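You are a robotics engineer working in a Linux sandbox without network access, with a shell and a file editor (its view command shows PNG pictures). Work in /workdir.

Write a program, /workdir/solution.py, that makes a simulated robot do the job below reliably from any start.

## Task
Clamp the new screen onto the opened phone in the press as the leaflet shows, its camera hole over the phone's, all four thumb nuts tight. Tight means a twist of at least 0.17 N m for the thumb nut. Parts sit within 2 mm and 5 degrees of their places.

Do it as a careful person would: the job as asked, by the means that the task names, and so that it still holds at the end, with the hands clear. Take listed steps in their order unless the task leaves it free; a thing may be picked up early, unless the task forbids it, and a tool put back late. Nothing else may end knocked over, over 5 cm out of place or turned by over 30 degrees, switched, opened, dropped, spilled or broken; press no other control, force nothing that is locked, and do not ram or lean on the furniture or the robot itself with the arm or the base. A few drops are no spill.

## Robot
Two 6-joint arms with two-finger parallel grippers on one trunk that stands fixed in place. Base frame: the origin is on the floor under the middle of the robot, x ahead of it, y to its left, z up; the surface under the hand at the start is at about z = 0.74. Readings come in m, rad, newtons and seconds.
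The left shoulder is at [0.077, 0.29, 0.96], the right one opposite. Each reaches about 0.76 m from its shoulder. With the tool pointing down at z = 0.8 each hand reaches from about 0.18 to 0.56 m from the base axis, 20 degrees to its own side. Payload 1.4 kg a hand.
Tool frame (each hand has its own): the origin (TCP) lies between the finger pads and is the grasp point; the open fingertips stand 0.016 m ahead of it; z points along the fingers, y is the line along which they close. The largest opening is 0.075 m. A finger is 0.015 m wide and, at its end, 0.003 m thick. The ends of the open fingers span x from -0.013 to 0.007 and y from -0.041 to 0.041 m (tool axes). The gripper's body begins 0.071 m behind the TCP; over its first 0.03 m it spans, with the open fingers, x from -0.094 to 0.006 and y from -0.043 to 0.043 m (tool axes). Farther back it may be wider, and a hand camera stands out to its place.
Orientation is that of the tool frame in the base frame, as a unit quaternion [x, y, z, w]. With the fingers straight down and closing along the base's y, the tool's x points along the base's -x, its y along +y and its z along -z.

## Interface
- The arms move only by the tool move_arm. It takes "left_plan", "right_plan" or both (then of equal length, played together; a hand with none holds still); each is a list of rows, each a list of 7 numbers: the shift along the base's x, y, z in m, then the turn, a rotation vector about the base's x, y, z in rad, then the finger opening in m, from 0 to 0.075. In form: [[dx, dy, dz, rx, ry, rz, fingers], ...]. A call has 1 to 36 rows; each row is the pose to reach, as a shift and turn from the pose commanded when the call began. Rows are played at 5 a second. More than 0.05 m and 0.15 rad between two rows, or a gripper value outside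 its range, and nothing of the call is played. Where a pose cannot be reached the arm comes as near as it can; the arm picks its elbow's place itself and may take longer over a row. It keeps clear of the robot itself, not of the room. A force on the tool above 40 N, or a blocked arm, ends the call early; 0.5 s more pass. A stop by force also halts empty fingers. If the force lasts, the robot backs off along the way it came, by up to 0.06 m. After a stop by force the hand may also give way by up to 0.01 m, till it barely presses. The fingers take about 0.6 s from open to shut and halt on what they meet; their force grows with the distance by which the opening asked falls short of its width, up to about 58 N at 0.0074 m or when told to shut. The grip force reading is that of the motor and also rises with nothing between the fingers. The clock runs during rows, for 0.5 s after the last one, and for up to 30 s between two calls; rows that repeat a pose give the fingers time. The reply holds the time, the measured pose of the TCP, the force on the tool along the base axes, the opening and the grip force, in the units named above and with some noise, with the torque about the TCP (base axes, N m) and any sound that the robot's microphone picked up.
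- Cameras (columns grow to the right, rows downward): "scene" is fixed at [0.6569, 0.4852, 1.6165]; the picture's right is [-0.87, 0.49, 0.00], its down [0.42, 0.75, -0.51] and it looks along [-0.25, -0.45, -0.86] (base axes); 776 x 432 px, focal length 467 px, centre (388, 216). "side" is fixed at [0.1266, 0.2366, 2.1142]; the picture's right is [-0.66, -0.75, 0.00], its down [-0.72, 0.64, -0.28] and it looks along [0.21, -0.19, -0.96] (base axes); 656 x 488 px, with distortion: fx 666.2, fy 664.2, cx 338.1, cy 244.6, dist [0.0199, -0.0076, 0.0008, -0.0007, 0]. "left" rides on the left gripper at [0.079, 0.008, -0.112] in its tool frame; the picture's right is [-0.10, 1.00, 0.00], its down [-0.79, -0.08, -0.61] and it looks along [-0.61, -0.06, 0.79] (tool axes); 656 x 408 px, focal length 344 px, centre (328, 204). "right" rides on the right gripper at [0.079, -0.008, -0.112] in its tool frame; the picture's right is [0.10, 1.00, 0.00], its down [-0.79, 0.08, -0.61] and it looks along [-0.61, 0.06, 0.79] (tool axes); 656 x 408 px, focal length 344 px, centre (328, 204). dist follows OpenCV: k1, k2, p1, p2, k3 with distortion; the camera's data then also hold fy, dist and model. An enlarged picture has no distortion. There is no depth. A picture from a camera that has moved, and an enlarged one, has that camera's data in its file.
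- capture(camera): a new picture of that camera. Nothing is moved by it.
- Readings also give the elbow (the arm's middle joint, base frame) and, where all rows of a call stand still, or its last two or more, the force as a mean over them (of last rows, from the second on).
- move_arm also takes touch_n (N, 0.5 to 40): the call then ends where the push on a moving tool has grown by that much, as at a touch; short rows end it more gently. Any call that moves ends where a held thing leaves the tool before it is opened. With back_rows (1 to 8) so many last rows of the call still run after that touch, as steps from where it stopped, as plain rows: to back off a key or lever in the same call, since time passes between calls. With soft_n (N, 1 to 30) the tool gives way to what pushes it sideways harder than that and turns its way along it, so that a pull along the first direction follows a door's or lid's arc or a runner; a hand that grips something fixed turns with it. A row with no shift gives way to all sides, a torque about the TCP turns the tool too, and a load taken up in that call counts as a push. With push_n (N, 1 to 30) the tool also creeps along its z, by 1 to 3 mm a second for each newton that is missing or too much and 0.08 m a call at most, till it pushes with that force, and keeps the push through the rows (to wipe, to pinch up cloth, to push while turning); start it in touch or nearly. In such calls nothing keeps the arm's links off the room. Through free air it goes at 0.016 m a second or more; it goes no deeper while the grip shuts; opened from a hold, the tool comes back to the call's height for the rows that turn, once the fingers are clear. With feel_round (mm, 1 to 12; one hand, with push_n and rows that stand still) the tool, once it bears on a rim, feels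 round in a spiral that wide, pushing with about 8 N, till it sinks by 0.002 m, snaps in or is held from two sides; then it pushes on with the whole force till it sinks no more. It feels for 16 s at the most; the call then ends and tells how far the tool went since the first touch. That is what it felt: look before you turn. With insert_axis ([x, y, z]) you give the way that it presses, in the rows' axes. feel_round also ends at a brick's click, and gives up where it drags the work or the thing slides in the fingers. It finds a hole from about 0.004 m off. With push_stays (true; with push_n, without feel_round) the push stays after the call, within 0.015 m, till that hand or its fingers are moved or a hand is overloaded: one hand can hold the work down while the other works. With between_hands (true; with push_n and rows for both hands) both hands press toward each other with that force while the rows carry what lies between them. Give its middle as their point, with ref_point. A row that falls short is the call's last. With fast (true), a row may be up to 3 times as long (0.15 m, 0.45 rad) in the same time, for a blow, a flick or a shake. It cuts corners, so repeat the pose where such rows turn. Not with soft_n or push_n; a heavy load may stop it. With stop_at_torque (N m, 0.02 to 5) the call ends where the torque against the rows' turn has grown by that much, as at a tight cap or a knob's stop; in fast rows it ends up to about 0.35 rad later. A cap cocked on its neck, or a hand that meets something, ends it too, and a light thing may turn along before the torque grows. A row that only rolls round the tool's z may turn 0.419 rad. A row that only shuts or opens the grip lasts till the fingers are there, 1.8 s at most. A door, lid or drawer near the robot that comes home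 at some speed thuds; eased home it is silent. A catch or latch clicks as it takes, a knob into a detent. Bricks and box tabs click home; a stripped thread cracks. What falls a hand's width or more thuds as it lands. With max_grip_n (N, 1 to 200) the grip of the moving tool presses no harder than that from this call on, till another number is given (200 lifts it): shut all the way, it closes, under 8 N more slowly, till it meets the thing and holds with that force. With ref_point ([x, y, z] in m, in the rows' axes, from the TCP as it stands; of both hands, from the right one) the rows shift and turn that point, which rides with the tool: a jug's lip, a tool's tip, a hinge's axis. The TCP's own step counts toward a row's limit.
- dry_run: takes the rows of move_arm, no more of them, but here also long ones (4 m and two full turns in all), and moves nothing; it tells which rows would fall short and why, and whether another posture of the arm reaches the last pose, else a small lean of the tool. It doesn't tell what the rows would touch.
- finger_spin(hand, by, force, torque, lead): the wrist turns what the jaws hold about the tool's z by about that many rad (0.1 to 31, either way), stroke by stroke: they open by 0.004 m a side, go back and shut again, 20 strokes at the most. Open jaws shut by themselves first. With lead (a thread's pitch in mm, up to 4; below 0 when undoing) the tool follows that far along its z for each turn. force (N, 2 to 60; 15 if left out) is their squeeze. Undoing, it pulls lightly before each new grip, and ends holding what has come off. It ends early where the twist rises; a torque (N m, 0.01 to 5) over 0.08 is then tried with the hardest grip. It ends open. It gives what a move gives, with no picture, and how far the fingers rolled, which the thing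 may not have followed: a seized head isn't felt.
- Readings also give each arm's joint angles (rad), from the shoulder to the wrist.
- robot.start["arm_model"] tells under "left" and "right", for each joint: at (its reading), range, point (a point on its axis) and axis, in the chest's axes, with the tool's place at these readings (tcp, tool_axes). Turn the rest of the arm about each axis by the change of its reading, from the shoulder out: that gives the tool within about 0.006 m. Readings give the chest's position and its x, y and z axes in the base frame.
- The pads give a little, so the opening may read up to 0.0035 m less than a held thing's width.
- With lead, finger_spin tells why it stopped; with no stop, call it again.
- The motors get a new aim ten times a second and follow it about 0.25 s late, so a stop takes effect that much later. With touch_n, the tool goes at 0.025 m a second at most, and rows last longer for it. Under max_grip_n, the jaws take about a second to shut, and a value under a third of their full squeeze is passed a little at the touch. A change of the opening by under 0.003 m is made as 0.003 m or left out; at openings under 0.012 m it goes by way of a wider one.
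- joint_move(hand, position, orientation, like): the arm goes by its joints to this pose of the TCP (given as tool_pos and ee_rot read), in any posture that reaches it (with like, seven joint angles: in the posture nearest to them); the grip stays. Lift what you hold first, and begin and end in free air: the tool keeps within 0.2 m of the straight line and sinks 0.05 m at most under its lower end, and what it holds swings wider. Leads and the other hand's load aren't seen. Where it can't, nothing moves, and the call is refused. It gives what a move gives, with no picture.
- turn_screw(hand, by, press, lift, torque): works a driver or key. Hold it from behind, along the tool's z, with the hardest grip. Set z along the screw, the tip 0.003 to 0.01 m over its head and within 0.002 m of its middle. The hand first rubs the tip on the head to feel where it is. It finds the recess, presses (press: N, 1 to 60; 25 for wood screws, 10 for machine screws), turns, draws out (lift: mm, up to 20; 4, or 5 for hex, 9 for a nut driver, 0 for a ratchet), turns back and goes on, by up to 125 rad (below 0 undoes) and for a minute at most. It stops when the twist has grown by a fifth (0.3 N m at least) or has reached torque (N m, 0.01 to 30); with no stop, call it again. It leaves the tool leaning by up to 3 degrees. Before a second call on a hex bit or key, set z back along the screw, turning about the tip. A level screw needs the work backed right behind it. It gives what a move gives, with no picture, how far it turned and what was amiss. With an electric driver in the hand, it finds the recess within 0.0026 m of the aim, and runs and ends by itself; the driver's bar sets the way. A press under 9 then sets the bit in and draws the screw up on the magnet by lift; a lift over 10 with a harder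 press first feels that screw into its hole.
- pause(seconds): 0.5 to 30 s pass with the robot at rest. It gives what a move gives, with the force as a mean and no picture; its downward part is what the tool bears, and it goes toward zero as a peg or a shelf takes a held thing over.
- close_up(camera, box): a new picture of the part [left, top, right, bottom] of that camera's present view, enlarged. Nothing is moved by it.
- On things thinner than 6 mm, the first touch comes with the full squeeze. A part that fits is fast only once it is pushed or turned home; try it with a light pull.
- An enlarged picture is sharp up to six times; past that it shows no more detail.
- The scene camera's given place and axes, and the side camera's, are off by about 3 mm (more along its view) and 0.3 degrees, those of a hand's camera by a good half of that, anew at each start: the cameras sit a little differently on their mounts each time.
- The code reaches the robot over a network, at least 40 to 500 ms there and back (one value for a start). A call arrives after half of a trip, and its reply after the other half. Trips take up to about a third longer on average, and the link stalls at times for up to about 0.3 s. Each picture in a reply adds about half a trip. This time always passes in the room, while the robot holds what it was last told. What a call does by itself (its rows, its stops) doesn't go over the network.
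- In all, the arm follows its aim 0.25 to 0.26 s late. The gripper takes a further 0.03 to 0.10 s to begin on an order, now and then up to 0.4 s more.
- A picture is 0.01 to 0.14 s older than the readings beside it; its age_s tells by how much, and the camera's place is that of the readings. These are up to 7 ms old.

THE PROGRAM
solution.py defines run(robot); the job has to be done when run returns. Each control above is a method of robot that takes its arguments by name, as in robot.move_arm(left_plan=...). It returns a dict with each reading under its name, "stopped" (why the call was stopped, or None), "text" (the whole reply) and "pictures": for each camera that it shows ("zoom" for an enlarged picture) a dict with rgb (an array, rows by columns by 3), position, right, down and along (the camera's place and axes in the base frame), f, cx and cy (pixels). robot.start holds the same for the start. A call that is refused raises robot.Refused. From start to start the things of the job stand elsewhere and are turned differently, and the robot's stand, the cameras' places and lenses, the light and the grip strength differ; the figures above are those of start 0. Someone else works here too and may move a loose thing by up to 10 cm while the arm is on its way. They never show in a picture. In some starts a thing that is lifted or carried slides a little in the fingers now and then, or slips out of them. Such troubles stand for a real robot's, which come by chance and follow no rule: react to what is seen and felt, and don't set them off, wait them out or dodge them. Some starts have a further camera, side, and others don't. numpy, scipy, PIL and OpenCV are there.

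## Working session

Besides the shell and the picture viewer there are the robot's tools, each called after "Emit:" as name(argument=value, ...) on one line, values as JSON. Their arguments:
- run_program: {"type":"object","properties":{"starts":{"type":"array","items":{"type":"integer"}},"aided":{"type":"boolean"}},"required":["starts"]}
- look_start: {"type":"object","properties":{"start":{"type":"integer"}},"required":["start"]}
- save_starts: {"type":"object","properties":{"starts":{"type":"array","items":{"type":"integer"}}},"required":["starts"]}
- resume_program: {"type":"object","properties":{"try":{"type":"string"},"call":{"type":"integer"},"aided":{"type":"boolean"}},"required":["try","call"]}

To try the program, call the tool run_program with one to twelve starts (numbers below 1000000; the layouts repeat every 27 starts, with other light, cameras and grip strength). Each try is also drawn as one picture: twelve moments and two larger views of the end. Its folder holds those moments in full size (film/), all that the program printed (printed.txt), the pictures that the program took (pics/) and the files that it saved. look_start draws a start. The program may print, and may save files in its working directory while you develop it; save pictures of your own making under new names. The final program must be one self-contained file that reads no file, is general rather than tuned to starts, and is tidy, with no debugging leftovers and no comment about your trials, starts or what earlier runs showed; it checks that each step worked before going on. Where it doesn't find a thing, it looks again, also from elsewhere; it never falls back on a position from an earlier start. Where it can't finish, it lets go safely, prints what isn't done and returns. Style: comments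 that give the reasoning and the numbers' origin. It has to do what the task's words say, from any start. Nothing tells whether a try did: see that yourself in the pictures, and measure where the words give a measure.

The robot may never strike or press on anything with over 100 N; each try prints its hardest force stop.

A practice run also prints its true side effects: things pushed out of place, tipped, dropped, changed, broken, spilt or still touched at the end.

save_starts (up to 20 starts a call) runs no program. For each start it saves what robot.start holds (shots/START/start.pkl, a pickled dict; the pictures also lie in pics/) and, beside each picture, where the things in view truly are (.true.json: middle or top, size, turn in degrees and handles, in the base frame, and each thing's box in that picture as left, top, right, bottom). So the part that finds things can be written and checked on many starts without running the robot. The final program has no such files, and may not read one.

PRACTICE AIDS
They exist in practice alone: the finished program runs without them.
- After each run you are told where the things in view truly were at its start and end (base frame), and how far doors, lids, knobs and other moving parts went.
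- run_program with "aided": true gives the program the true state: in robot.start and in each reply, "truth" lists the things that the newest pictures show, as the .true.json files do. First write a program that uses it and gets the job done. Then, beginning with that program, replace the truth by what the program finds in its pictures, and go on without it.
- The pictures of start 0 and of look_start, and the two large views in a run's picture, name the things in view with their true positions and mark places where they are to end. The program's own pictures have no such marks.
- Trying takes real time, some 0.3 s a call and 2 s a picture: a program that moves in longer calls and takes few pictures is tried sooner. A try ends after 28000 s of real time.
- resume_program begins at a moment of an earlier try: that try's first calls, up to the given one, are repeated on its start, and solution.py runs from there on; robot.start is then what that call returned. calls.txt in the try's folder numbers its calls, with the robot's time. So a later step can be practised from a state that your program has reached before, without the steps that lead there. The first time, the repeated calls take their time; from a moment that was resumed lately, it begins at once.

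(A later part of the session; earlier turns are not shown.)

```bash
cd /workdir; mkdir -p dev; cat > dev/summ.py <<'EOF'
import pickle, json, glob, numpy as np, cv2, os
ims=[]
for s in range(20):
    d=pickle.load(open(f'shots/{s}/start.pkl','rb'))
    th={}
    for f in sorted(glob.glob(f'shots/{s}/pics/*.true.json')):
        for t in json.load(open(f))['things']:
            th[(t['name'],tuple(t['centre']))]=t
    print('START',s,list(d['pictures']),d['left_tool_pos'],d['right_tool_pos'],d['chest position'], d['pictures']['scene']['position'],d['pictures']['scene']['f'],d['pictures']['scene']['rgb'].shape,d['pictures']['left']['f'],d['pictures']['left']['rgb'].shape)
    for k,t in sorted(th.items()):
        print('   ',t['name'],t['centre'],t['size'],t['yaw'],t['tilt'],t['foot_top_z'])
    ims.append(cv2.resize(d['pictures']['scene']['rgb'][:,:,::-1],(776,432)))
for k in range(0,20,6):
    g=ims[k:k+6]
    while len(g)<6: g.append(g[0]*0)
    cv2.imwrite(f'dev/scenes{k//6}.png',np.vstack([np.hstack(g[i:i+2]) for i in range(0,6,2)]))
EOF
python3 dev/summ.py
```

```text
START 0 ['scene', 'right', 'left', 'side'] [0.3068, 0.1328, 0.9602] [0.2617, -0.4628, 1.0016] [0.0001, 0.0001, 0.9598] [0.6569 0.4852 1.6165] 467.4 (432, 776, 3) 343.8 (408, 656, 3)
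    blue parts tray [0.497, -0.118, 0.745] [0.226, 0.22, 0.011] -95.0 0 [0.74, 0.751]
    blue parts tray [0.53, 0.296, 0.745] [0.226, 0.2, 0.011] -84.0 0 [0.74, 0.751]
    clear press plate [0.525, -0.085, 0.762] [0.124, 0.132, 0.036] -95.0 0 [0.744, 0.78]
    gold opened phone [0.535, 0.25, 0.748] [0.06, 0.126, 0.009] -84.0 0 [0.744, 0.753]
    red press pad [0.515, -0.192, 0.748] [0.06, 0.126, 0.008] -95.0 0 [0.744, 0.752]
    screen press bed [0.51, 0.09, 0.769] [0.132, 0.166, 0.058] -90.0 0 [0.74, 0.798]
    thumb nut [0.411, -0.188, 0.751] [0.024, 0.024, 0.015] -95.0 0 [0.744, 0.759]
    thumb nut [0.416, -0.137, 0.751] [0.024, 0.024, 0.015] -95.0 0 [0.744, 0.759]
    thumb nut [0.421, -0.085, 0.751] [0.024, 0.024, 0.015] -95.0 0 [0.744, 0.759]
    thumb nut [0.426, -0.033, 0.751] [0.024, 0.024, 0.015] -95.0 0 [0.744, 0.759]
    white-rimmed screen [0.53, 0.26, 0.754] [0.06, 0.126, 0.003] -175.0 0 [0.753, 0.756]
START 1 ['scene', 'right', 'left', 'side'] [0.2684, 0.0462, 0.9613] [0.3066, -0.2471, 0.9848] [-0.0001, -0.0001, 0.9599] [0.7008 0.3663 1.6002] 461.4 (432, 776, 3) 343.8 (408, 656, 3)
    blue parts tray [0.489, -0.257, 0.745] [0.226, 0.22, 0.011] -90.0 0 [0.74, 0.751]
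    blue parts tray [0.53, 0.158, 0.745] [0.226, 0.2, 0.011] -96.0 0 [0.74, 0.751]
    clear press plate [0.514, -0.222, 0.762] [0.124, 0.132, 0.036] -90.0 0 [0.744, 0.78]
    gold opened phone [0.525, 0.112, 0.748] [0.06, 0.126, 0.009] -96.0 0 [0.744, 0.753]
    red press pad [0.513, -0.33, 0.748] [0.06, 0.126, 0.008] -90.0 0 [0.744, 0.752]
    screen press bed [0.51, -0.06, 0.769] [0.132, 0.166, 0.058] -90.0 0 [0.74, 0.798]
    thumb nut [0.409, -0.335, 0.751] [0.024, 0.024, 0.015] -90.0 0 [0.744, 0.759]
    thumb nut [0.41, -0.283, 0.751] [0.024, 0.024, 0.015] -90.0 0 [0.744, 0.759]
    thumb nut [0.41, -0.231, 0.751] [0.024, 0.024, 0.015] -90.0 0 [0.744, 0.759]
    thumb nut [0.41, -0.179, 0.751] [0.024, 0.024, 0.015] -90.0 0 [0.744, 0.759]
    white-rimmed screen [0.476, 0.198, 0.753] [0.06, 0.126, 0.003] -24.0 1 [0.75, 0.756]
START 2 ['scene', 'right', 'left', 'side'] [0.2723, 0.0358, 0.9612] [0.3444, -0.2495, 0.9959] [-0.0001, 0.0001, 0.9599] [ 0.4608 -0.7969  1.3433] 492.1 (432, 776, 3) 343.8 (408, 656, 3)
    blue parts tray [0.455, 0.17, 0.745] [0.226, 0.2, 0.011] -96.0 0 [0.74, 0.751]
    blue parts tray [0.51, -0.27, 0.745] [0.226, 0.22, 0.011] -90.0 0 [0.74, 0.751]
    clear press plate [0.535, -0.234, 0.762] [0.124, 0.132, 0.036] -90.0 0 [0.744, 0.78]
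    gold opened phone [0.451, 0.125, 0.748] [0.06, 0.126, 0.009] -96.0 0 [0.744, 0.753]
    red press pad [0.535, -0.342, 0.748] [0.06, 0.126, 0.008] -90.0 0 [0.744, 0.752]
    screen press bed [0.51, -0.06, 0.769] [0.132, 0.166, 0.058] -90.0 0 [0.74, 0.798]
    screen press leaflet [0.741, -0.114, 0.873] [0.42, 0.193, 0.265] -92.0 0 [0.74, 1.005]
    thumb nut [0.431, -0.348, 0.751] [0.024, 0.024, 0.015] -90.0 0 [0.744, 0.759]
    thumb nut [0.431, -0.296, 0.751] [0.024, 0.024, 0.015] -90.0 0 [0.744, 0.759]
    thumb nut [0.431, -0.244, 0.751] [0.024, 0.024, 0.015] -90.0 0 [0.744, 0.759]
    thumb nut [0.431, -0.192, 0.751] [0.024, 0.024, 0.015] -90.0 0 [0.744, 0.759]
    white-rimmed screen [0.514, 0.229, 0.752] [0.06, 0.126, 0.003] 155.0 0 [0.751, 0.754]
START 3 ['scene', 'right', 'left', 'side'] [0.2725, 0.0326, 0.9936] [0.3124, -0.2397, 0.9837] [-0.0001, 0.0, 0.96] [ 0.2305 -0.7772  1.3173] 593.5 (432, 776, 3) 343.8 (408, 656, 3)
    blue parts tray [0.51, -0.27, 0.745] [0.226, 0.22, 0.011] -90.0 0 [0.74, 0.751]
    blue parts tray [0.512, 0.173, 0.745] [0.226, 0.2, 0.011] -72.0 0 [0.74, 0.751]
    clear press plate [0.535, -0.234, 0.762] [0.124, 0.132, 0.036] -90.0 0 [0.744, 0.78]
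    gold opened phone [0.526, 0.129, 0.748] [0.06, 0.126, 0.009] -72.0 0 [0.744, 0.753]
    red press pad [0.535, -0.342, 0.748] [0.06, 0.126, 0.008] -90.0 0 [0.744, 0.752]
    screen press bed [0.51, -0.06, 0.769] [0.132, 0.166, 0.058] -90.0 0 [0.74, 0.798]
    thumb nut [0.431, -0.348, 0.751] [0.024, 0.024, 0.015] -90.0 0 [0.744, 0.759]
    thumb nut [0.431, -0.296, 0.751] [0.024, 0.024, 0.015] -90.0 0 [0.744, 0.759]
    thumb nut [0.431, -0.244, 0.751] [0.024, 0.024, 0.015] -90.0 0 [0.744, 0.759]
    thumb nut [0.431, -0.192, 0.751] [0.024, 0.024, 0.015] -90.0 0 [0.744, 0.759]
    white-rimmed screen [0.482, 0.157, 0.754] [0.06, 0.126, 0.003] 24.0 2 [0.751, 0.757]
START 4 ['scene', 'right', 'left', 'side'] [0.3126, 0.1238, 0.9598] [0.2437, -0.485, 0.9831] [0.0001, 0.0, 0.96] [ 0.297  -0.6303  1.6204] 593.5 (432, 776, 3) 343.8 (408, 656, 3)
    blue parts tray [0.479, 0.241, 0.745] [0.226, 0.2, 0.011] -93.0 0 [0.74, 0.751]
    blue parts tray [0.494, -0.171, 0.745] [0.226, 0.22, 0.011] -84.0 0 [0.74, 0.751]
    clear press plate [0.514, -0.133, 0.762] [0.124, 0.132, 0.036] -84.0 0 [0.744, 0.78]
    gold opened phone [0.477, 0.195, 0.748] [0.06, 0.126, 0.009] -93.0 0 [0.744, 0.753]
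    red press pad [0.526, -0.24, 0.748] [0.06, 0.126, 0.008] -84.0 0 [0.744, 0.752]
    screen press bed [0.51, 0.04, 0.769] [0.132, 0.166, 0.058] -90.0 0 [0.74, 0.798]
    thumb nut [0.407, -0.102, 0.751] [0.024, 0.024, 0.015] -84.0 0 [0.744, 0.759]
    thumb nut [0.412, -0.154, 0.751] [0.024, 0.024, 0.015] -84.0 0 [0.744, 0.759]
    thumb nut [0.418, -0.206, 0.751] [0.024, 0.024, 0.015] -84.0 0 [0.744, 0.759]
    thumb nut [0.423, -0.257, 0.751] [0.024, 0.024, 0.015] -84.0 0 [0.744, 0.759]
    white-rimmed screen [0.446, 0.247, 0.754] [0.06, 0.126, 0.003] -159.0 1 [0.751, 0.757]
START 5 ['scene', 'right', 'left', 'side'] [0.32, 0.0914, 0.9606] [0.3354, -0.2075, 0.9893] [0.0001, -0.0001, 0.9598] [0.8525 0.4798 1.5439] 473.9 (432, 776, 3) 343.8 (408, 656, 3)
    blue parts tray [0.543, -0.173, 0.745] [0.226, 0.22, 0.011] -93.0 0 [0.74, 0.751]
    blue parts tray [0.569, 0.242, 0.745] [0.226, 0.2, 0.011] -89.0 0 [0.74, 0.751]
    clear press plate [0.569, -0.139, 0.762] [0.124, 0.132, 0.036] -93.0 0 [0.744, 0.78]
    gold opened phone [0.57, 0.196, 0.748] [0.06, 0.126, 0.009] -89.0 0 [0.744, 0.753]
    red press pad [0.564, -0.246, 0.748] [0.06, 0.126, 0.008] -93.0 0 [0.744, 0.752]
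    screen press bed [0.56, 0.04, 0.769] [0.132, 0.166, 0.058] -90.0 0 [0.74, 0.798]
    thumb nut [0.46, -0.247, 0.751] [0.024, 0.024, 0.015] -93.0 0 [0.744, 0.759]
    thumb nut [0.462, -0.195, 0.751] [0.024, 0.024, 0.015] -93.0 0 [0.744, 0.759]
    thumb nut [0.465, -0.143, 0.751] [0.024, 0.024, 0.015] -93.0 0 [0.744, 0.759]
    thumb nut [0.468, -0.091, 0.751] [0.024, 0.024, 0.015] -93.0 0 [0.744, 0.759]
    white-rimmed screen [0.612, 0.316, 0.752] [0.06, 0.126, 0.003] -69.0 0 [0.751, 0.754]
START 6 ['scene', 'right', 'left', 'side'] [0.2664, 0.0554, 0.9613] [0.2335, -0.498, 0.9579] [-0.0, -0.0, 0.96] [ 0.3141 -0.8448  1.4498] 593.5 (432, 776, 3) 343.8 (408, 656, 3)
    blue parts tray [0.531, 0.217, 0.745] [0.226, 0.2, 0.011] -84.0 0 [0.74, 0.751]
    clear press plate [0.581, -0.171, 0.762] [0.124, 0.132, 0.036] -88.0 0 [0.744, 0.78]
    gold opened phone [0.536, 0.171, 0.748] [0.06, 0.126, 0.009] -84.0 0 [0.744, 0.753]
    red press pad [0.585, -0.279, 0.748] [0.06, 0.126, 0.008] -88.0 0 [0.744, 0.752]
    screen press bed [0.56, -0.01, 0.769] [0.132, 0.166, 0.058] -90.0 0 [0.74, 0.798]
    thumb nut [0.476, -0.133, 0.751] [0.024, 0.024, 0.015] -88.0 0 [0.744, 0.759]
    thumb nut [0.478, -0.185, 0.751] [0.024, 0.024, 0.015] -88.0 0 [0.744, 0.759]
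    thumb nut [0.479, -0.237, 0.751] [0.024, 0.024, 0.015] -88.0 0 [0.744, 0.759]
    thumb nut [0.481, -0.289, 0.751] [0.024, 0.024, 0.015] -88.0 0 [0.744, 0.759]
    white-rimmed screen [0.507, 0.194, 0.754] [0.06, 0.126, 0.003] 37.0 0 [0.753, 0.756]
START 7 ['scene', 'right', 'left', 'side'] [0.2666, 0.0532, 0.9899] [0.332, -0.213, 0.9601] [-0.0001, 0.0001, 0.9599] [0.3072 0.4186 1.5887] 471.2 (432, 776, 3) 343.8 (408, 656, 3)
    blue parts tray [0.493, -0.21, 0.745] [0.226, 0.22, 0.011] -93.0 0 [0.74, 0.751]
    blue parts tray [0.516, 0.212, 0.745] [0.226, 0.2, 0.011] -85.0 0 [0.74, 0.751]
    clear press plate [0.52, -0.175, 0.762] [0.124, 0.132, 0.036] -93.0 0 [0.744, 0.78]
    gold opened phone [0.52, 0.166, 0.748] [0.06, 0.126, 0.009] -85.0 0 [0.744, 0.753]
    red press pad [0.514, -0.283, 0.748] [0.06, 0.126, 0.008] -93.0 0 [0.744, 0.752]
    screen press bed [0.51, -0.01, 0.769] [0.132, 0.166, 0.058] -90.0 0 [0.74, 0.798]
    thumb nut [0.41, -0.283, 0.751] [0.024, 0.024, 0.015] -93.0 0 [0.744, 0.759]
    thumb nut [0.413, -0.231, 0.751] [0.024, 0.024, 0.015] -93.0 0 [0.744, 0.759]
    thumb nut [0.416, -0.18, 0.751] [0.024, 0.024, 0.015] -93.0 0 [0.744, 0.759]
    thumb nut [0.418, -0.128, 0.751] [0.024, 0.024, 0.015] -93.0 0 [0.744, 0.759]
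    white-rimmed screen [0.474, 0.178, 0.754] [0.06, 0.126, 0.003] -130.0 0 [0.753, 0.756]
START 8 ['scene', 'right', 'left', 'side'] [0.3103, 0.1212, 0.9977] [0.2601, -0.47, 1.0214] [-0.0001, 0.0, 0.96] [ 0.153  -0.5319  1.6471] 401.6 (432, 776, 3) 343.8 (408, 656, 3)
    blue parts tray [0.552, 0.341, 0.745] [0.226, 0.2, 0.011] -85.0 0 [0.74, 0.751]
    blue parts tray [0.558, -0.131, 0.745] [0.226, 0.22, 0.011] -81.0 0 [0.74, 0.751]
    clear press plate [0.577, -0.091, 0.762] [0.124, 0.132, 0.036] -81.0 0 [0.744, 0.78]
    gold opened phone [0.556, 0.295, 0.748] [0.06, 0.126, 0.009] -85.0 0 [0.744, 0.753]
    red press pad [0.594, -0.198, 0.748] [0.06, 0.126, 0.008] -81.0 0 [0.744, 0.752]
    screen press bed [0.56, 0.09, 0.769] [0.132, 0.166, 0.058] -90.0 0 [0.74, 0.798]
    thumb nut [0.468, -0.066, 0.751] [0.024, 0.024, 0.015] -81.0 0 [0.744, 0.759]
    thumb nut [0.476, -0.117, 0.751] [0.024, 0.024, 0.015] -81.0 0 [0.744, 0.759]
    thumb nut [0.484, -0.169, 0.751] [0.024, 0.024, 0.015] -81.0 0 [0.744, 0.759]
    thumb nut [0.492, -0.22, 0.751] [0.024, 0.024, 0.015] -81.0 0 [0.744, 0.759]
    white-rimmed screen [0.587, 0.273, 0.754] [0.06, 0.126, 0.003] -51.0 0 [0.753, 0.756]
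START 9 ['scene', 'right', 'left', 'side'] [0.2636, 0.0654, 1.0015] [0.3439, -0.1935, 0.9599] [0.0001, 0.0002, 0.96] [0.2469 0.5059 1.556 ] 497.5 (432, 776, 3) 343.8 (408, 656, 3)
    blue parts tray [0.544, -0.209, 0.745] [0.226, 0.22, 0.011] -91.0 0 [0.74, 0.751]
    blue parts tray [0.588, 0.219, 0.745] [0.226, 0.2, 0.011] -90.0 0 [0.74, 0.751]
    clear press plate [0.57, -0.174, 0.762] [0.124, 0.132, 0.036] -91.0 0 [0.744, 0.78]
    gold opened phone [0.588, 0.173, 0.748] [0.06, 0.126, 0.009] -90.0 0 [0.744, 0.753]
    red press pad [0.568, -0.282, 0.748] [0.06, 0.126, 0.008] -91.0 0 [0.744, 0.752]
    screen press bed [0.56, -0.01, 0.769] [0.132, 0.166, 0.058] -90.0 0 [0.74, 0.798]
    thumb nut [0.464, -0.286, 0.751] [0.024, 0.024, 0.015] -91.0 0 [0.744, 0.759]
    thumb nut [0.465, -0.234, 0.751] [0.024, 0.024, 0.015] -91.0 0 [0.744, 0.759]
    thumb nut [0.466, -0.182, 0.751] [0.024, 0.024, 0.015] -91.0 0 [0.744, 0.759]
    thumb nut [0.466, -0.13, 0.751] [0.024, 0.024, 0.015] -91.0 0 [0.744, 0.759]
    white-rimmed screen [0.567, 0.257, 0.753] [0.06, 0.126, 0.003] -135.0 1 [0.75, 0.756]
START 10 ['scene', 'right', 'left', 'side'] [0.2746, 0.019, 0.9616] [0.2849, -0.3443, 0.9598] [0.0, -0.0001, 0.9599] [ 0.7498 -0.6973  1.4363] 465.0 (432, 776, 3) 343.8 (408, 656, 3)
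    blue parts tray [0.51, -0.32, 0.745] [0.226, 0.22, 0.011] -90.0 0 [0.74, 0.751]
    blue parts tray [0.522, 0.101, 0.745] [0.226, 0.2, 0.011] -90.0 0 [0.74, 0.751]
    clear press plate [0.535, -0.284, 0.762] [0.124, 0.132, 0.036] -90.0 0 [0.744, 0.78]
    gold opened phone [0.523, 0.055, 0.748] [0.06, 0.126, 0.009] -90.0 0 [0.744, 0.753]
    red press pad [0.535, -0.392, 0.748] [0.06, 0.126, 0.008] -90.0 0 [0.744, 0.752]
    screen press bed [0.51, -0.11, 0.769] [0.132, 0.166, 0.058] -90.0 0 [0.74, 0.798]
    thumb nut [0.431, -0.398, 0.751] [0.024, 0.024, 0.015] -90.0 0 [0.744, 0.759]
    thumb nut [0.431, -0.346, 0.751] [0.024, 0.024, 0.015] -90.0 0 [0.744, 0.759]
    thumb nut [0.431, -0.294, 0.751] [0.024, 0.024, 0.015] -90.0 0 [0.744, 0.759]
    thumb nut [0.431, -0.242, 0.751] [0.024, 0.024, 0.015] -90.0 0 [0.744, 0.759]
    white-rimmed screen [0.455, 0.099, 0.754] [0.06, 0.126, 0.003] 13.0 1 [0.751, 0.757]
START 11 ['scene', 'right', 'left', 'side'] [0.3232, 0.081, 0.9613] [0.3032, -0.2522, 0.9972] [-0.0001, 0.0001, 0.9601] [ 0.2848 -0.7306  1.378 ] 508.0 (432, 776, 3) 343.8 (408, 656, 3)
    blue parts tray [0.541, -0.262, 0.745] [0.226, 0.22, 0.011] -89.0 0 [0.74, 0.751]
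    blue parts tray [0.57, 0.153, 0.745] [0.226, 0.2, 0.011] -92.0 0 [0.74, 0.751]
    clear press plate [0.565, -0.225, 0.762] [0.124, 0.132, 0.036] -89.0 0 [0.744, 0.78]
    gold opened phone [0.569, 0.107, 0.748] [0.06, 0.126, 0.009] -92.0 0 [0.744, 0.753]
    red press pad [0.567, -0.333, 0.748] [0.06, 0.126, 0.008] -89.0 0 [0.744, 0.752]
    screen press bed [0.56, -0.06, 0.769] [0.132, 0.166, 0.058] -90.0 0 [0.74, 0.798]
    thumb nut [0.461, -0.185, 0.751] [0.024, 0.024, 0.015] -89.0 0 [0.744, 0.759]
    thumb nut [0.462, -0.289, 0.751] [0.024, 0.024, 0.015] -89.0 0 [0.744, 0.759]
    thumb nut [0.462, -0.237, 0.751] [0.024, 0.024, 0.015] -89.0 0 [0.744, 0.759]
    thumb nut [0.463, -0.341, 0.751] [0.024, 0.024, 0.015] -89.0 0 [0.744, 0.759]
    white-rimmed screen [0.594, 0.223, 0.752] [0.06, 0.126, 0.003] -101.0 11 [0.744, 0.761]
START 12 ['scene', 'right', 'left', 'side'] [0.2486, 0.1097, 1.0217] [0.2992, -0.1475, 1.0138] [0.0001, 0.0001, 0.96] [ 0.2611 -0.621   1.425 ] 530.5 (432, 776, 3) 343.8 (408, 656, 3)
    blue parts tray [0.55, 0.273, 0.745] [0.226, 0.2, 0.011] -116.0 0 [0.74, 0.751]
    blue parts tray [0.552, -0.17, 0.745] [0.226, 0.22, 0.011] -97.0 0 [0.74, 0.751]
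    clear press plate [0.581, -0.137, 0.762] [0.124, 0.132, 0.036] -97.0 0 [0.744, 0.78]
    gold opened phone [0.529, 0.232, 0.748] [0.06, 0.126, 0.009] -116.0 0 [0.744, 0.753]
    red press pad [0.568, -0.244, 0.748] [0.06, 0.126, 0.008] -97.0 0 [0.744, 0.752]
    screen press bed [0.56, 0.04, 0.769] [0.132, 0.166, 0.058] -90.0 0 [0.74, 0.798]
    thumb nut [0.464, -0.238, 0.751] [0.024, 0.024, 0.015] -97.0 0 [0.744, 0.759]
    thumb nut [0.47, -0.186, 0.751] [0.024, 0.024, 0.015] -97.0 0 [0.744, 0.759]
    thumb nut [0.476, -0.135, 0.751] [0.024, 0.024, 0.015] -97.0 0 [0.744, 0.759]
    thumb nut [0.483, -0.083, 0.751] [0.024, 0.024, 0.015] -97.0 0 [0.744, 0.759]
    white-rimmed screen [0.582, 0.29, 0.753] [0.06, 0.126, 0.003] -10.0 1 [0.75, 0.757]
START 13 ['scene', 'right', 'left', 'side'] [0.3153, 0.1154, 0.9837] [0.2549, -0.4767, 0.9589] [0.0001, -0.0001, 0.9598] [ 0.3409 -0.6165  1.6735] 578.2 (432, 776, 3) 343.8 (408, 656, 3)
    blue parts tray [0.595, 0.27, 0.745] [0.226, 0.2, 0.011] -102.0 0 [0.74, 0.751]
    clear press plate [0.61, -0.128, 0.762] [0.124, 0.132, 0.036] -89.0 0 [0.744, 0.78]
    gold opened phone [0.586, 0.225, 0.748] [0.06, 0.126, 0.009] -102.0 0 [0.744, 0.753]
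    red press pad [0.611, -0.236, 0.748] [0.06, 0.126, 0.008] -89.0 0 [0.744, 0.752]
    screen press bed [0.61, 0.04, 0.769] [0.132, 0.166, 0.058] -90.0 0 [0.74, 0.798]
    thumb nut [0.505, -0.087, 0.751] [0.024, 0.024, 0.015] -89.0 0 [0.744, 0.759]
    thumb nut [0.506, -0.191, 0.751] [0.024, 0.024, 0.015] -89.0 0 [0.744, 0.759]
    thumb nut [0.506, -0.139, 0.751] [0.024, 0.024, 0.015] -89.0 0 [0.744, 0.759]
    thumb nut [0.507, -0.243, 0.751] [0.024, 0.024, 0.015] -89.0 0 [0.744, 0.759]
    white-rimmed screen [0.541, 0.328, 0.752] [0.06, 0.126, 0.003] 123.0 0 [0.751, 0.754]
START 14 ['scene', 'right', 'left', 'side'] [0.2672, 0.0561, 1.0048] [0.3715, -0.2673, 0.9597] [-0.0, -0.0002, 0.9599] [0.2976 0.464  1.6009] 451.2 (432, 776, 3) 343.8 (408, 656, 3)
    blue parts tray [0.534, 0.226, 0.745] [0.226, 0.2, 0.011] -96.0 0 [0.74, 0.751]
    blue parts tray [0.562, -0.219, 0.745] [0.226, 0.22, 0.011] -92.0 0 [0.74, 0.751]
    clear press plate [0.588, -0.184, 0.762] [0.124, 0.132, 0.036] -92.0 0 [0.744, 0.78]
    gold opened phone [0.53, 0.181, 0.748] [0.06, 0.126, 0.009] -96.0 0 [0.744, 0.753]
    red press pad [0.584, -0.292, 0.748] [0.06, 0.126, 0.008] -92.0 0 [0.744, 0.752]
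    screen press bed [0.56, -0.01, 0.769] [0.132, 0.166, 0.058] -90.0 0 [0.74, 0.798]
    thumb nut [0.479, -0.294, 0.751] [0.024, 0.024, 0.015] -92.0 0 [0.744, 0.759]
    thumb nut [0.482, -0.242, 0.751] [0.024, 0.024, 0.015] -92.0 0 [0.744, 0.759]
    thumb nut [0.484, -0.19, 0.751] [0.024, 0.024, 0.015] -92.0 0 [0.744, 0.759]
    thumb nut [0.486, -0.138, 0.751] [0.024, 0.024, 0.015] -92.0 0 [0.744, 0.759]
    white-rimmed screen [0.489, 0.24, 0.754] [0.06, 0.126, 0.003] -52.0 1 [0.751, 0.757]
START 15 ['scene', 'right', 'left', 'side'] [0.2651, 0.0618, 0.9955] [0.3368, -0.2045, 0.9598] [-0.0, 0.0, 0.96] [ 0.47   -0.6823  1.3604] 497.7 (432, 776, 3) 343.8 (408, 656, 3)
    blue parts tray [0.466, 0.251, 0.745] [0.226, 0.2, 0.011] -91.0 0 [0.74, 0.751]
    blue parts tray [0.507, -0.169, 0.745] [0.226, 0.22, 0.011] -88.0 0 [0.74, 0.751]
    clear press plate [0.531, -0.132, 0.762] [0.124, 0.132, 0.036] -88.0 0 [0.744, 0.78]
    gold opened phone [0.442, 0.177, 0.748] [0.06, 0.126, 0.009] -93.0 0 [0.744, 0.753]
    red press pad [0.534, -0.24, 0.748] [0.06, 0.126, 0.008] -88.0 0 [0.744, 0.752]
    screen press bed [0.51, 0.04, 0.769] [0.132, 0.166, 0.058] -90.0 0 [0.74, 0.798]
    thumb nut [0.426, -0.093, 0.751] [0.024, 0.024, 0.015] -88.0 0 [0.744, 0.759]
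    thumb nut [0.428, -0.145, 0.751] [0.024, 0.024, 0.015] -88.0 0 [0.744, 0.759]
    thumb nut [0.429, -0.197, 0.751] [0.024, 0.024, 0.015] -88.0 0 [0.744, 0.759]
    thumb nut [0.431, -0.249, 0.751] [0.024, 0.024, 0.015] -88.0 0 [0.744, 0.759]
    white-rimmed screen [0.501, 0.269, 0.752] [0.06, 0.126, 0.003] -14.0 6 [0.744, 0.761]
START 16 ['scene', 'right', 'left', 'side'] [0.2711, 0.0383, 0.9609] [0.3462, -0.1888, 0.9598] [0.0001, 0.0001, 0.96] [ 0.5596 -0.7453  1.3213] 493.5 (432, 776, 3) 343.8 (408, 656, 3)
    blue parts tray [0.504, -0.221, 0.745] [0.226, 0.22, 0.011] -89.0 0 [0.74, 0.751]
    blue parts tray [0.517, 0.244, 0.745] [0.226, 0.2, 0.011] -98.0 0 [0.74, 0.751]
    clear press plate [0.529, -0.184, 0.762] [0.124, 0.132, 0.036] -89.0 0 [0.744, 0.78]
    gold opened phone [0.511, 0.199, 0.748] [0.06, 0.126, 0.009] -98.0 0 [0.744, 0.753]
    red press pad [0.531, -0.292, 0.748] [0.06, 0.126, 0.008] -89.0 0 [0.744, 0.752]
    screen press bed [0.51, -0.01, 0.769] [0.132, 0.166, 0.058] -90.0 0 [0.74, 0.798]
    thumb nut [0.424, -0.144, 0.751] [0.024, 0.024, 0.015] -89.0 0 [0.744, 0.759]
    thumb nut [0.425, -0.196, 0.751] [0.024, 0.024, 0.015] -89.0 0 [0.744, 0.759]
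    thumb nut [0.426, -0.248, 0.751] [0.024, 0.024, 0.015] -89.0 0 [0.744, 0.759]
    thumb nut [0.427, -0.3, 0.751] [0.024, 0.024, 0.015] -89.0 0 [0.744, 0.759]
    white-rimmed screen [0.53, 0.24, 0.754] [0.06, 0.126, 0.003] -116.0 2 [0.751, 0.757]
START 17 ['scene', 'right', 'left', 'side'] [0.3195, 0.0938, 0.9612] [0.2355, -0.4976, 0.9588] [-0.0001, 0.0001, 0.9599] [ 0.1668 -0.5781  1.6548] 593.5 (432, 776, 3) 343.8 (408, 656, 3)
    blue parts tray [0.519, 0.242, 0.745] [0.226, 0.2, 0.011] -73.0 0 [0.74, 0.751]
    blue parts tray [0.551, -0.216, 0.745] [0.226, 0.22, 0.011] -89.0 0 [0.74, 0.751]
    clear press plate [0.575, -0.179, 0.762] [0.124, 0.132, 0.036] -89.0 0 [0.744, 0.78]
    gold opened phone [0.532, 0.198, 0.748] [0.06, 0.126, 0.009] -73.0 0 [0.744, 0.753]
    red press pad [0.578, -0.287, 0.748] [0.06, 0.126, 0.008] -89.0 0 [0.744, 0.752]
    screen press bed [0.56, -0.01, 0.769] [0.132, 0.166, 0.058] -90.0 0 [0.74, 0.798]
    thumb nut [0.47, -0.14, 0.751] [0.024, 0.024, 0.015] -89.0 0 [0.744, 0.759]
    thumb nut [0.471, -0.192, 0.751] [0.024, 0.024, 0.015] -89.0 0 [0.744, 0.759]
    thumb nut [0.473, -0.244, 0.751] [0.024, 0.024, 0.015] -89.0 0 [0.744, 0.759]
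    thumb nut [0.474, -0.296, 0.751] [0.024, 0.024, 0.015] -89.0 0 [0.744, 0.759]
    white-rimmed screen [0.523, 0.251, 0.754] [0.06, 0.126, 0.003] -85.0 2 [0.751, 0.757]
START 18 ['scene', 'right', 'left', 'side'] [0.271, -0.0225, 0.962] [0.1861, -0.5269, 0.9604] [0.0, 0.0, 0.9599] [0.3369 0.3874 1.5764] 486.2 (432, 776, 3) 343.8 (408, 656, 3)
    blue parts tray [0.539, 0.124, 0.745] [0.226, 0.2, 0.011] -84.0 0 [0.74, 0.751]
    clear press plate [0.559, -0.288, 0.762] [0.124, 0.132, 0.036] -78.0 0 [0.744, 0.78]
    gold opened phone [0.543, 0.078, 0.748] [0.06, 0.126, 0.009] -84.0 0 [0.744, 0.753]
    red press pad [0.581, -0.394, 0.748] [0.06, 0.126, 0.008] -78.0 0 [0.744, 0.752]
    screen press bed [0.56, -0.11, 0.769] [0.132, 0.166, 0.058] -90.0 0 [0.74, 0.798]
    thumb nut [0.449, -0.268, 0.751] [0.024, 0.024, 0.015] -78.0 0 [0.744, 0.759]
    thumb nut [0.459, -0.319, 0.751] [0.024, 0.024, 0.015] -78.0 0 [0.744, 0.759]
    thumb nut [0.47, -0.37, 0.751] [0.024, 0.024, 0.015] -78.0 0 [0.744, 0.759]
    thumb nut [0.48, -0.421, 0.751] [0.024, 0.024, 0.015] -78.0 0 [0.744, 0.759]
    white-rimmed screen [0.506, 0.093, 0.754] [0.06, 0.126, 0.003] 104.0 0 [0.753, 0.756]
START 19 ['scene', 'right', 'left', 'side'] [0.2503, 0.1058, 1.0211] [0.3543, -0.1738, 0.9601] [0.0, 0.0001, 0.9599] [0.6977 0.5789 1.4685] 527.8 (432, 776, 3) 343.8 (408, 656, 3)
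    blue parts tray [0.461, 0.267, 0.745] [0.226, 0.2, 0.011] -89.0 0 [0.74, 0.751]
    blue parts tray [0.508, -0.172, 0.745] [0.226, 0.22, 0.011] -99.0 0 [0.74, 0.751]
    clear press plate [0.538, -0.14, 0.762] [0.124, 0.132, 0.036] -99.0 0 [0.744, 0.78]
    gold opened phone [0.461, 0.221, 0.748] [0.06, 0.126, 0.009] -89.0 0 [0.744, 0.753]
    red press pad [0.521, -0.247, 0.748] [0.06, 0.126, 0.008] -99.0 0 [0.744, 0.752]
    screen press bed [0.51, 0.04, 0.769] [0.132, 0.166, 0.058] -90.0 0 [0.74, 0.798]
    thumb nut [0.418, -0.237, 0.751] [0.024, 0.024, 0.015] -99.0 0 [0.744, 0.759]
    thumb nut [0.426, -0.185, 0.751] [0.024, 0.024, 0.015] -99.0 0 [0.744, 0.759]
    thumb nut [0.433, -0.134, 0.751] [0.024, 0.024, 0.015] -99.0 0 [0.744, 0.759]
    thumb nut [0.441, -0.083, 0.751] [0.024, 0.024, 0.015] -99.0 0 [0.744, 0.759]
    white-rimmed screen [0.476, 0.246, 0.754] [0.06, 0.126, 0.003] -42.0 0 [0.753, 0.756]
```

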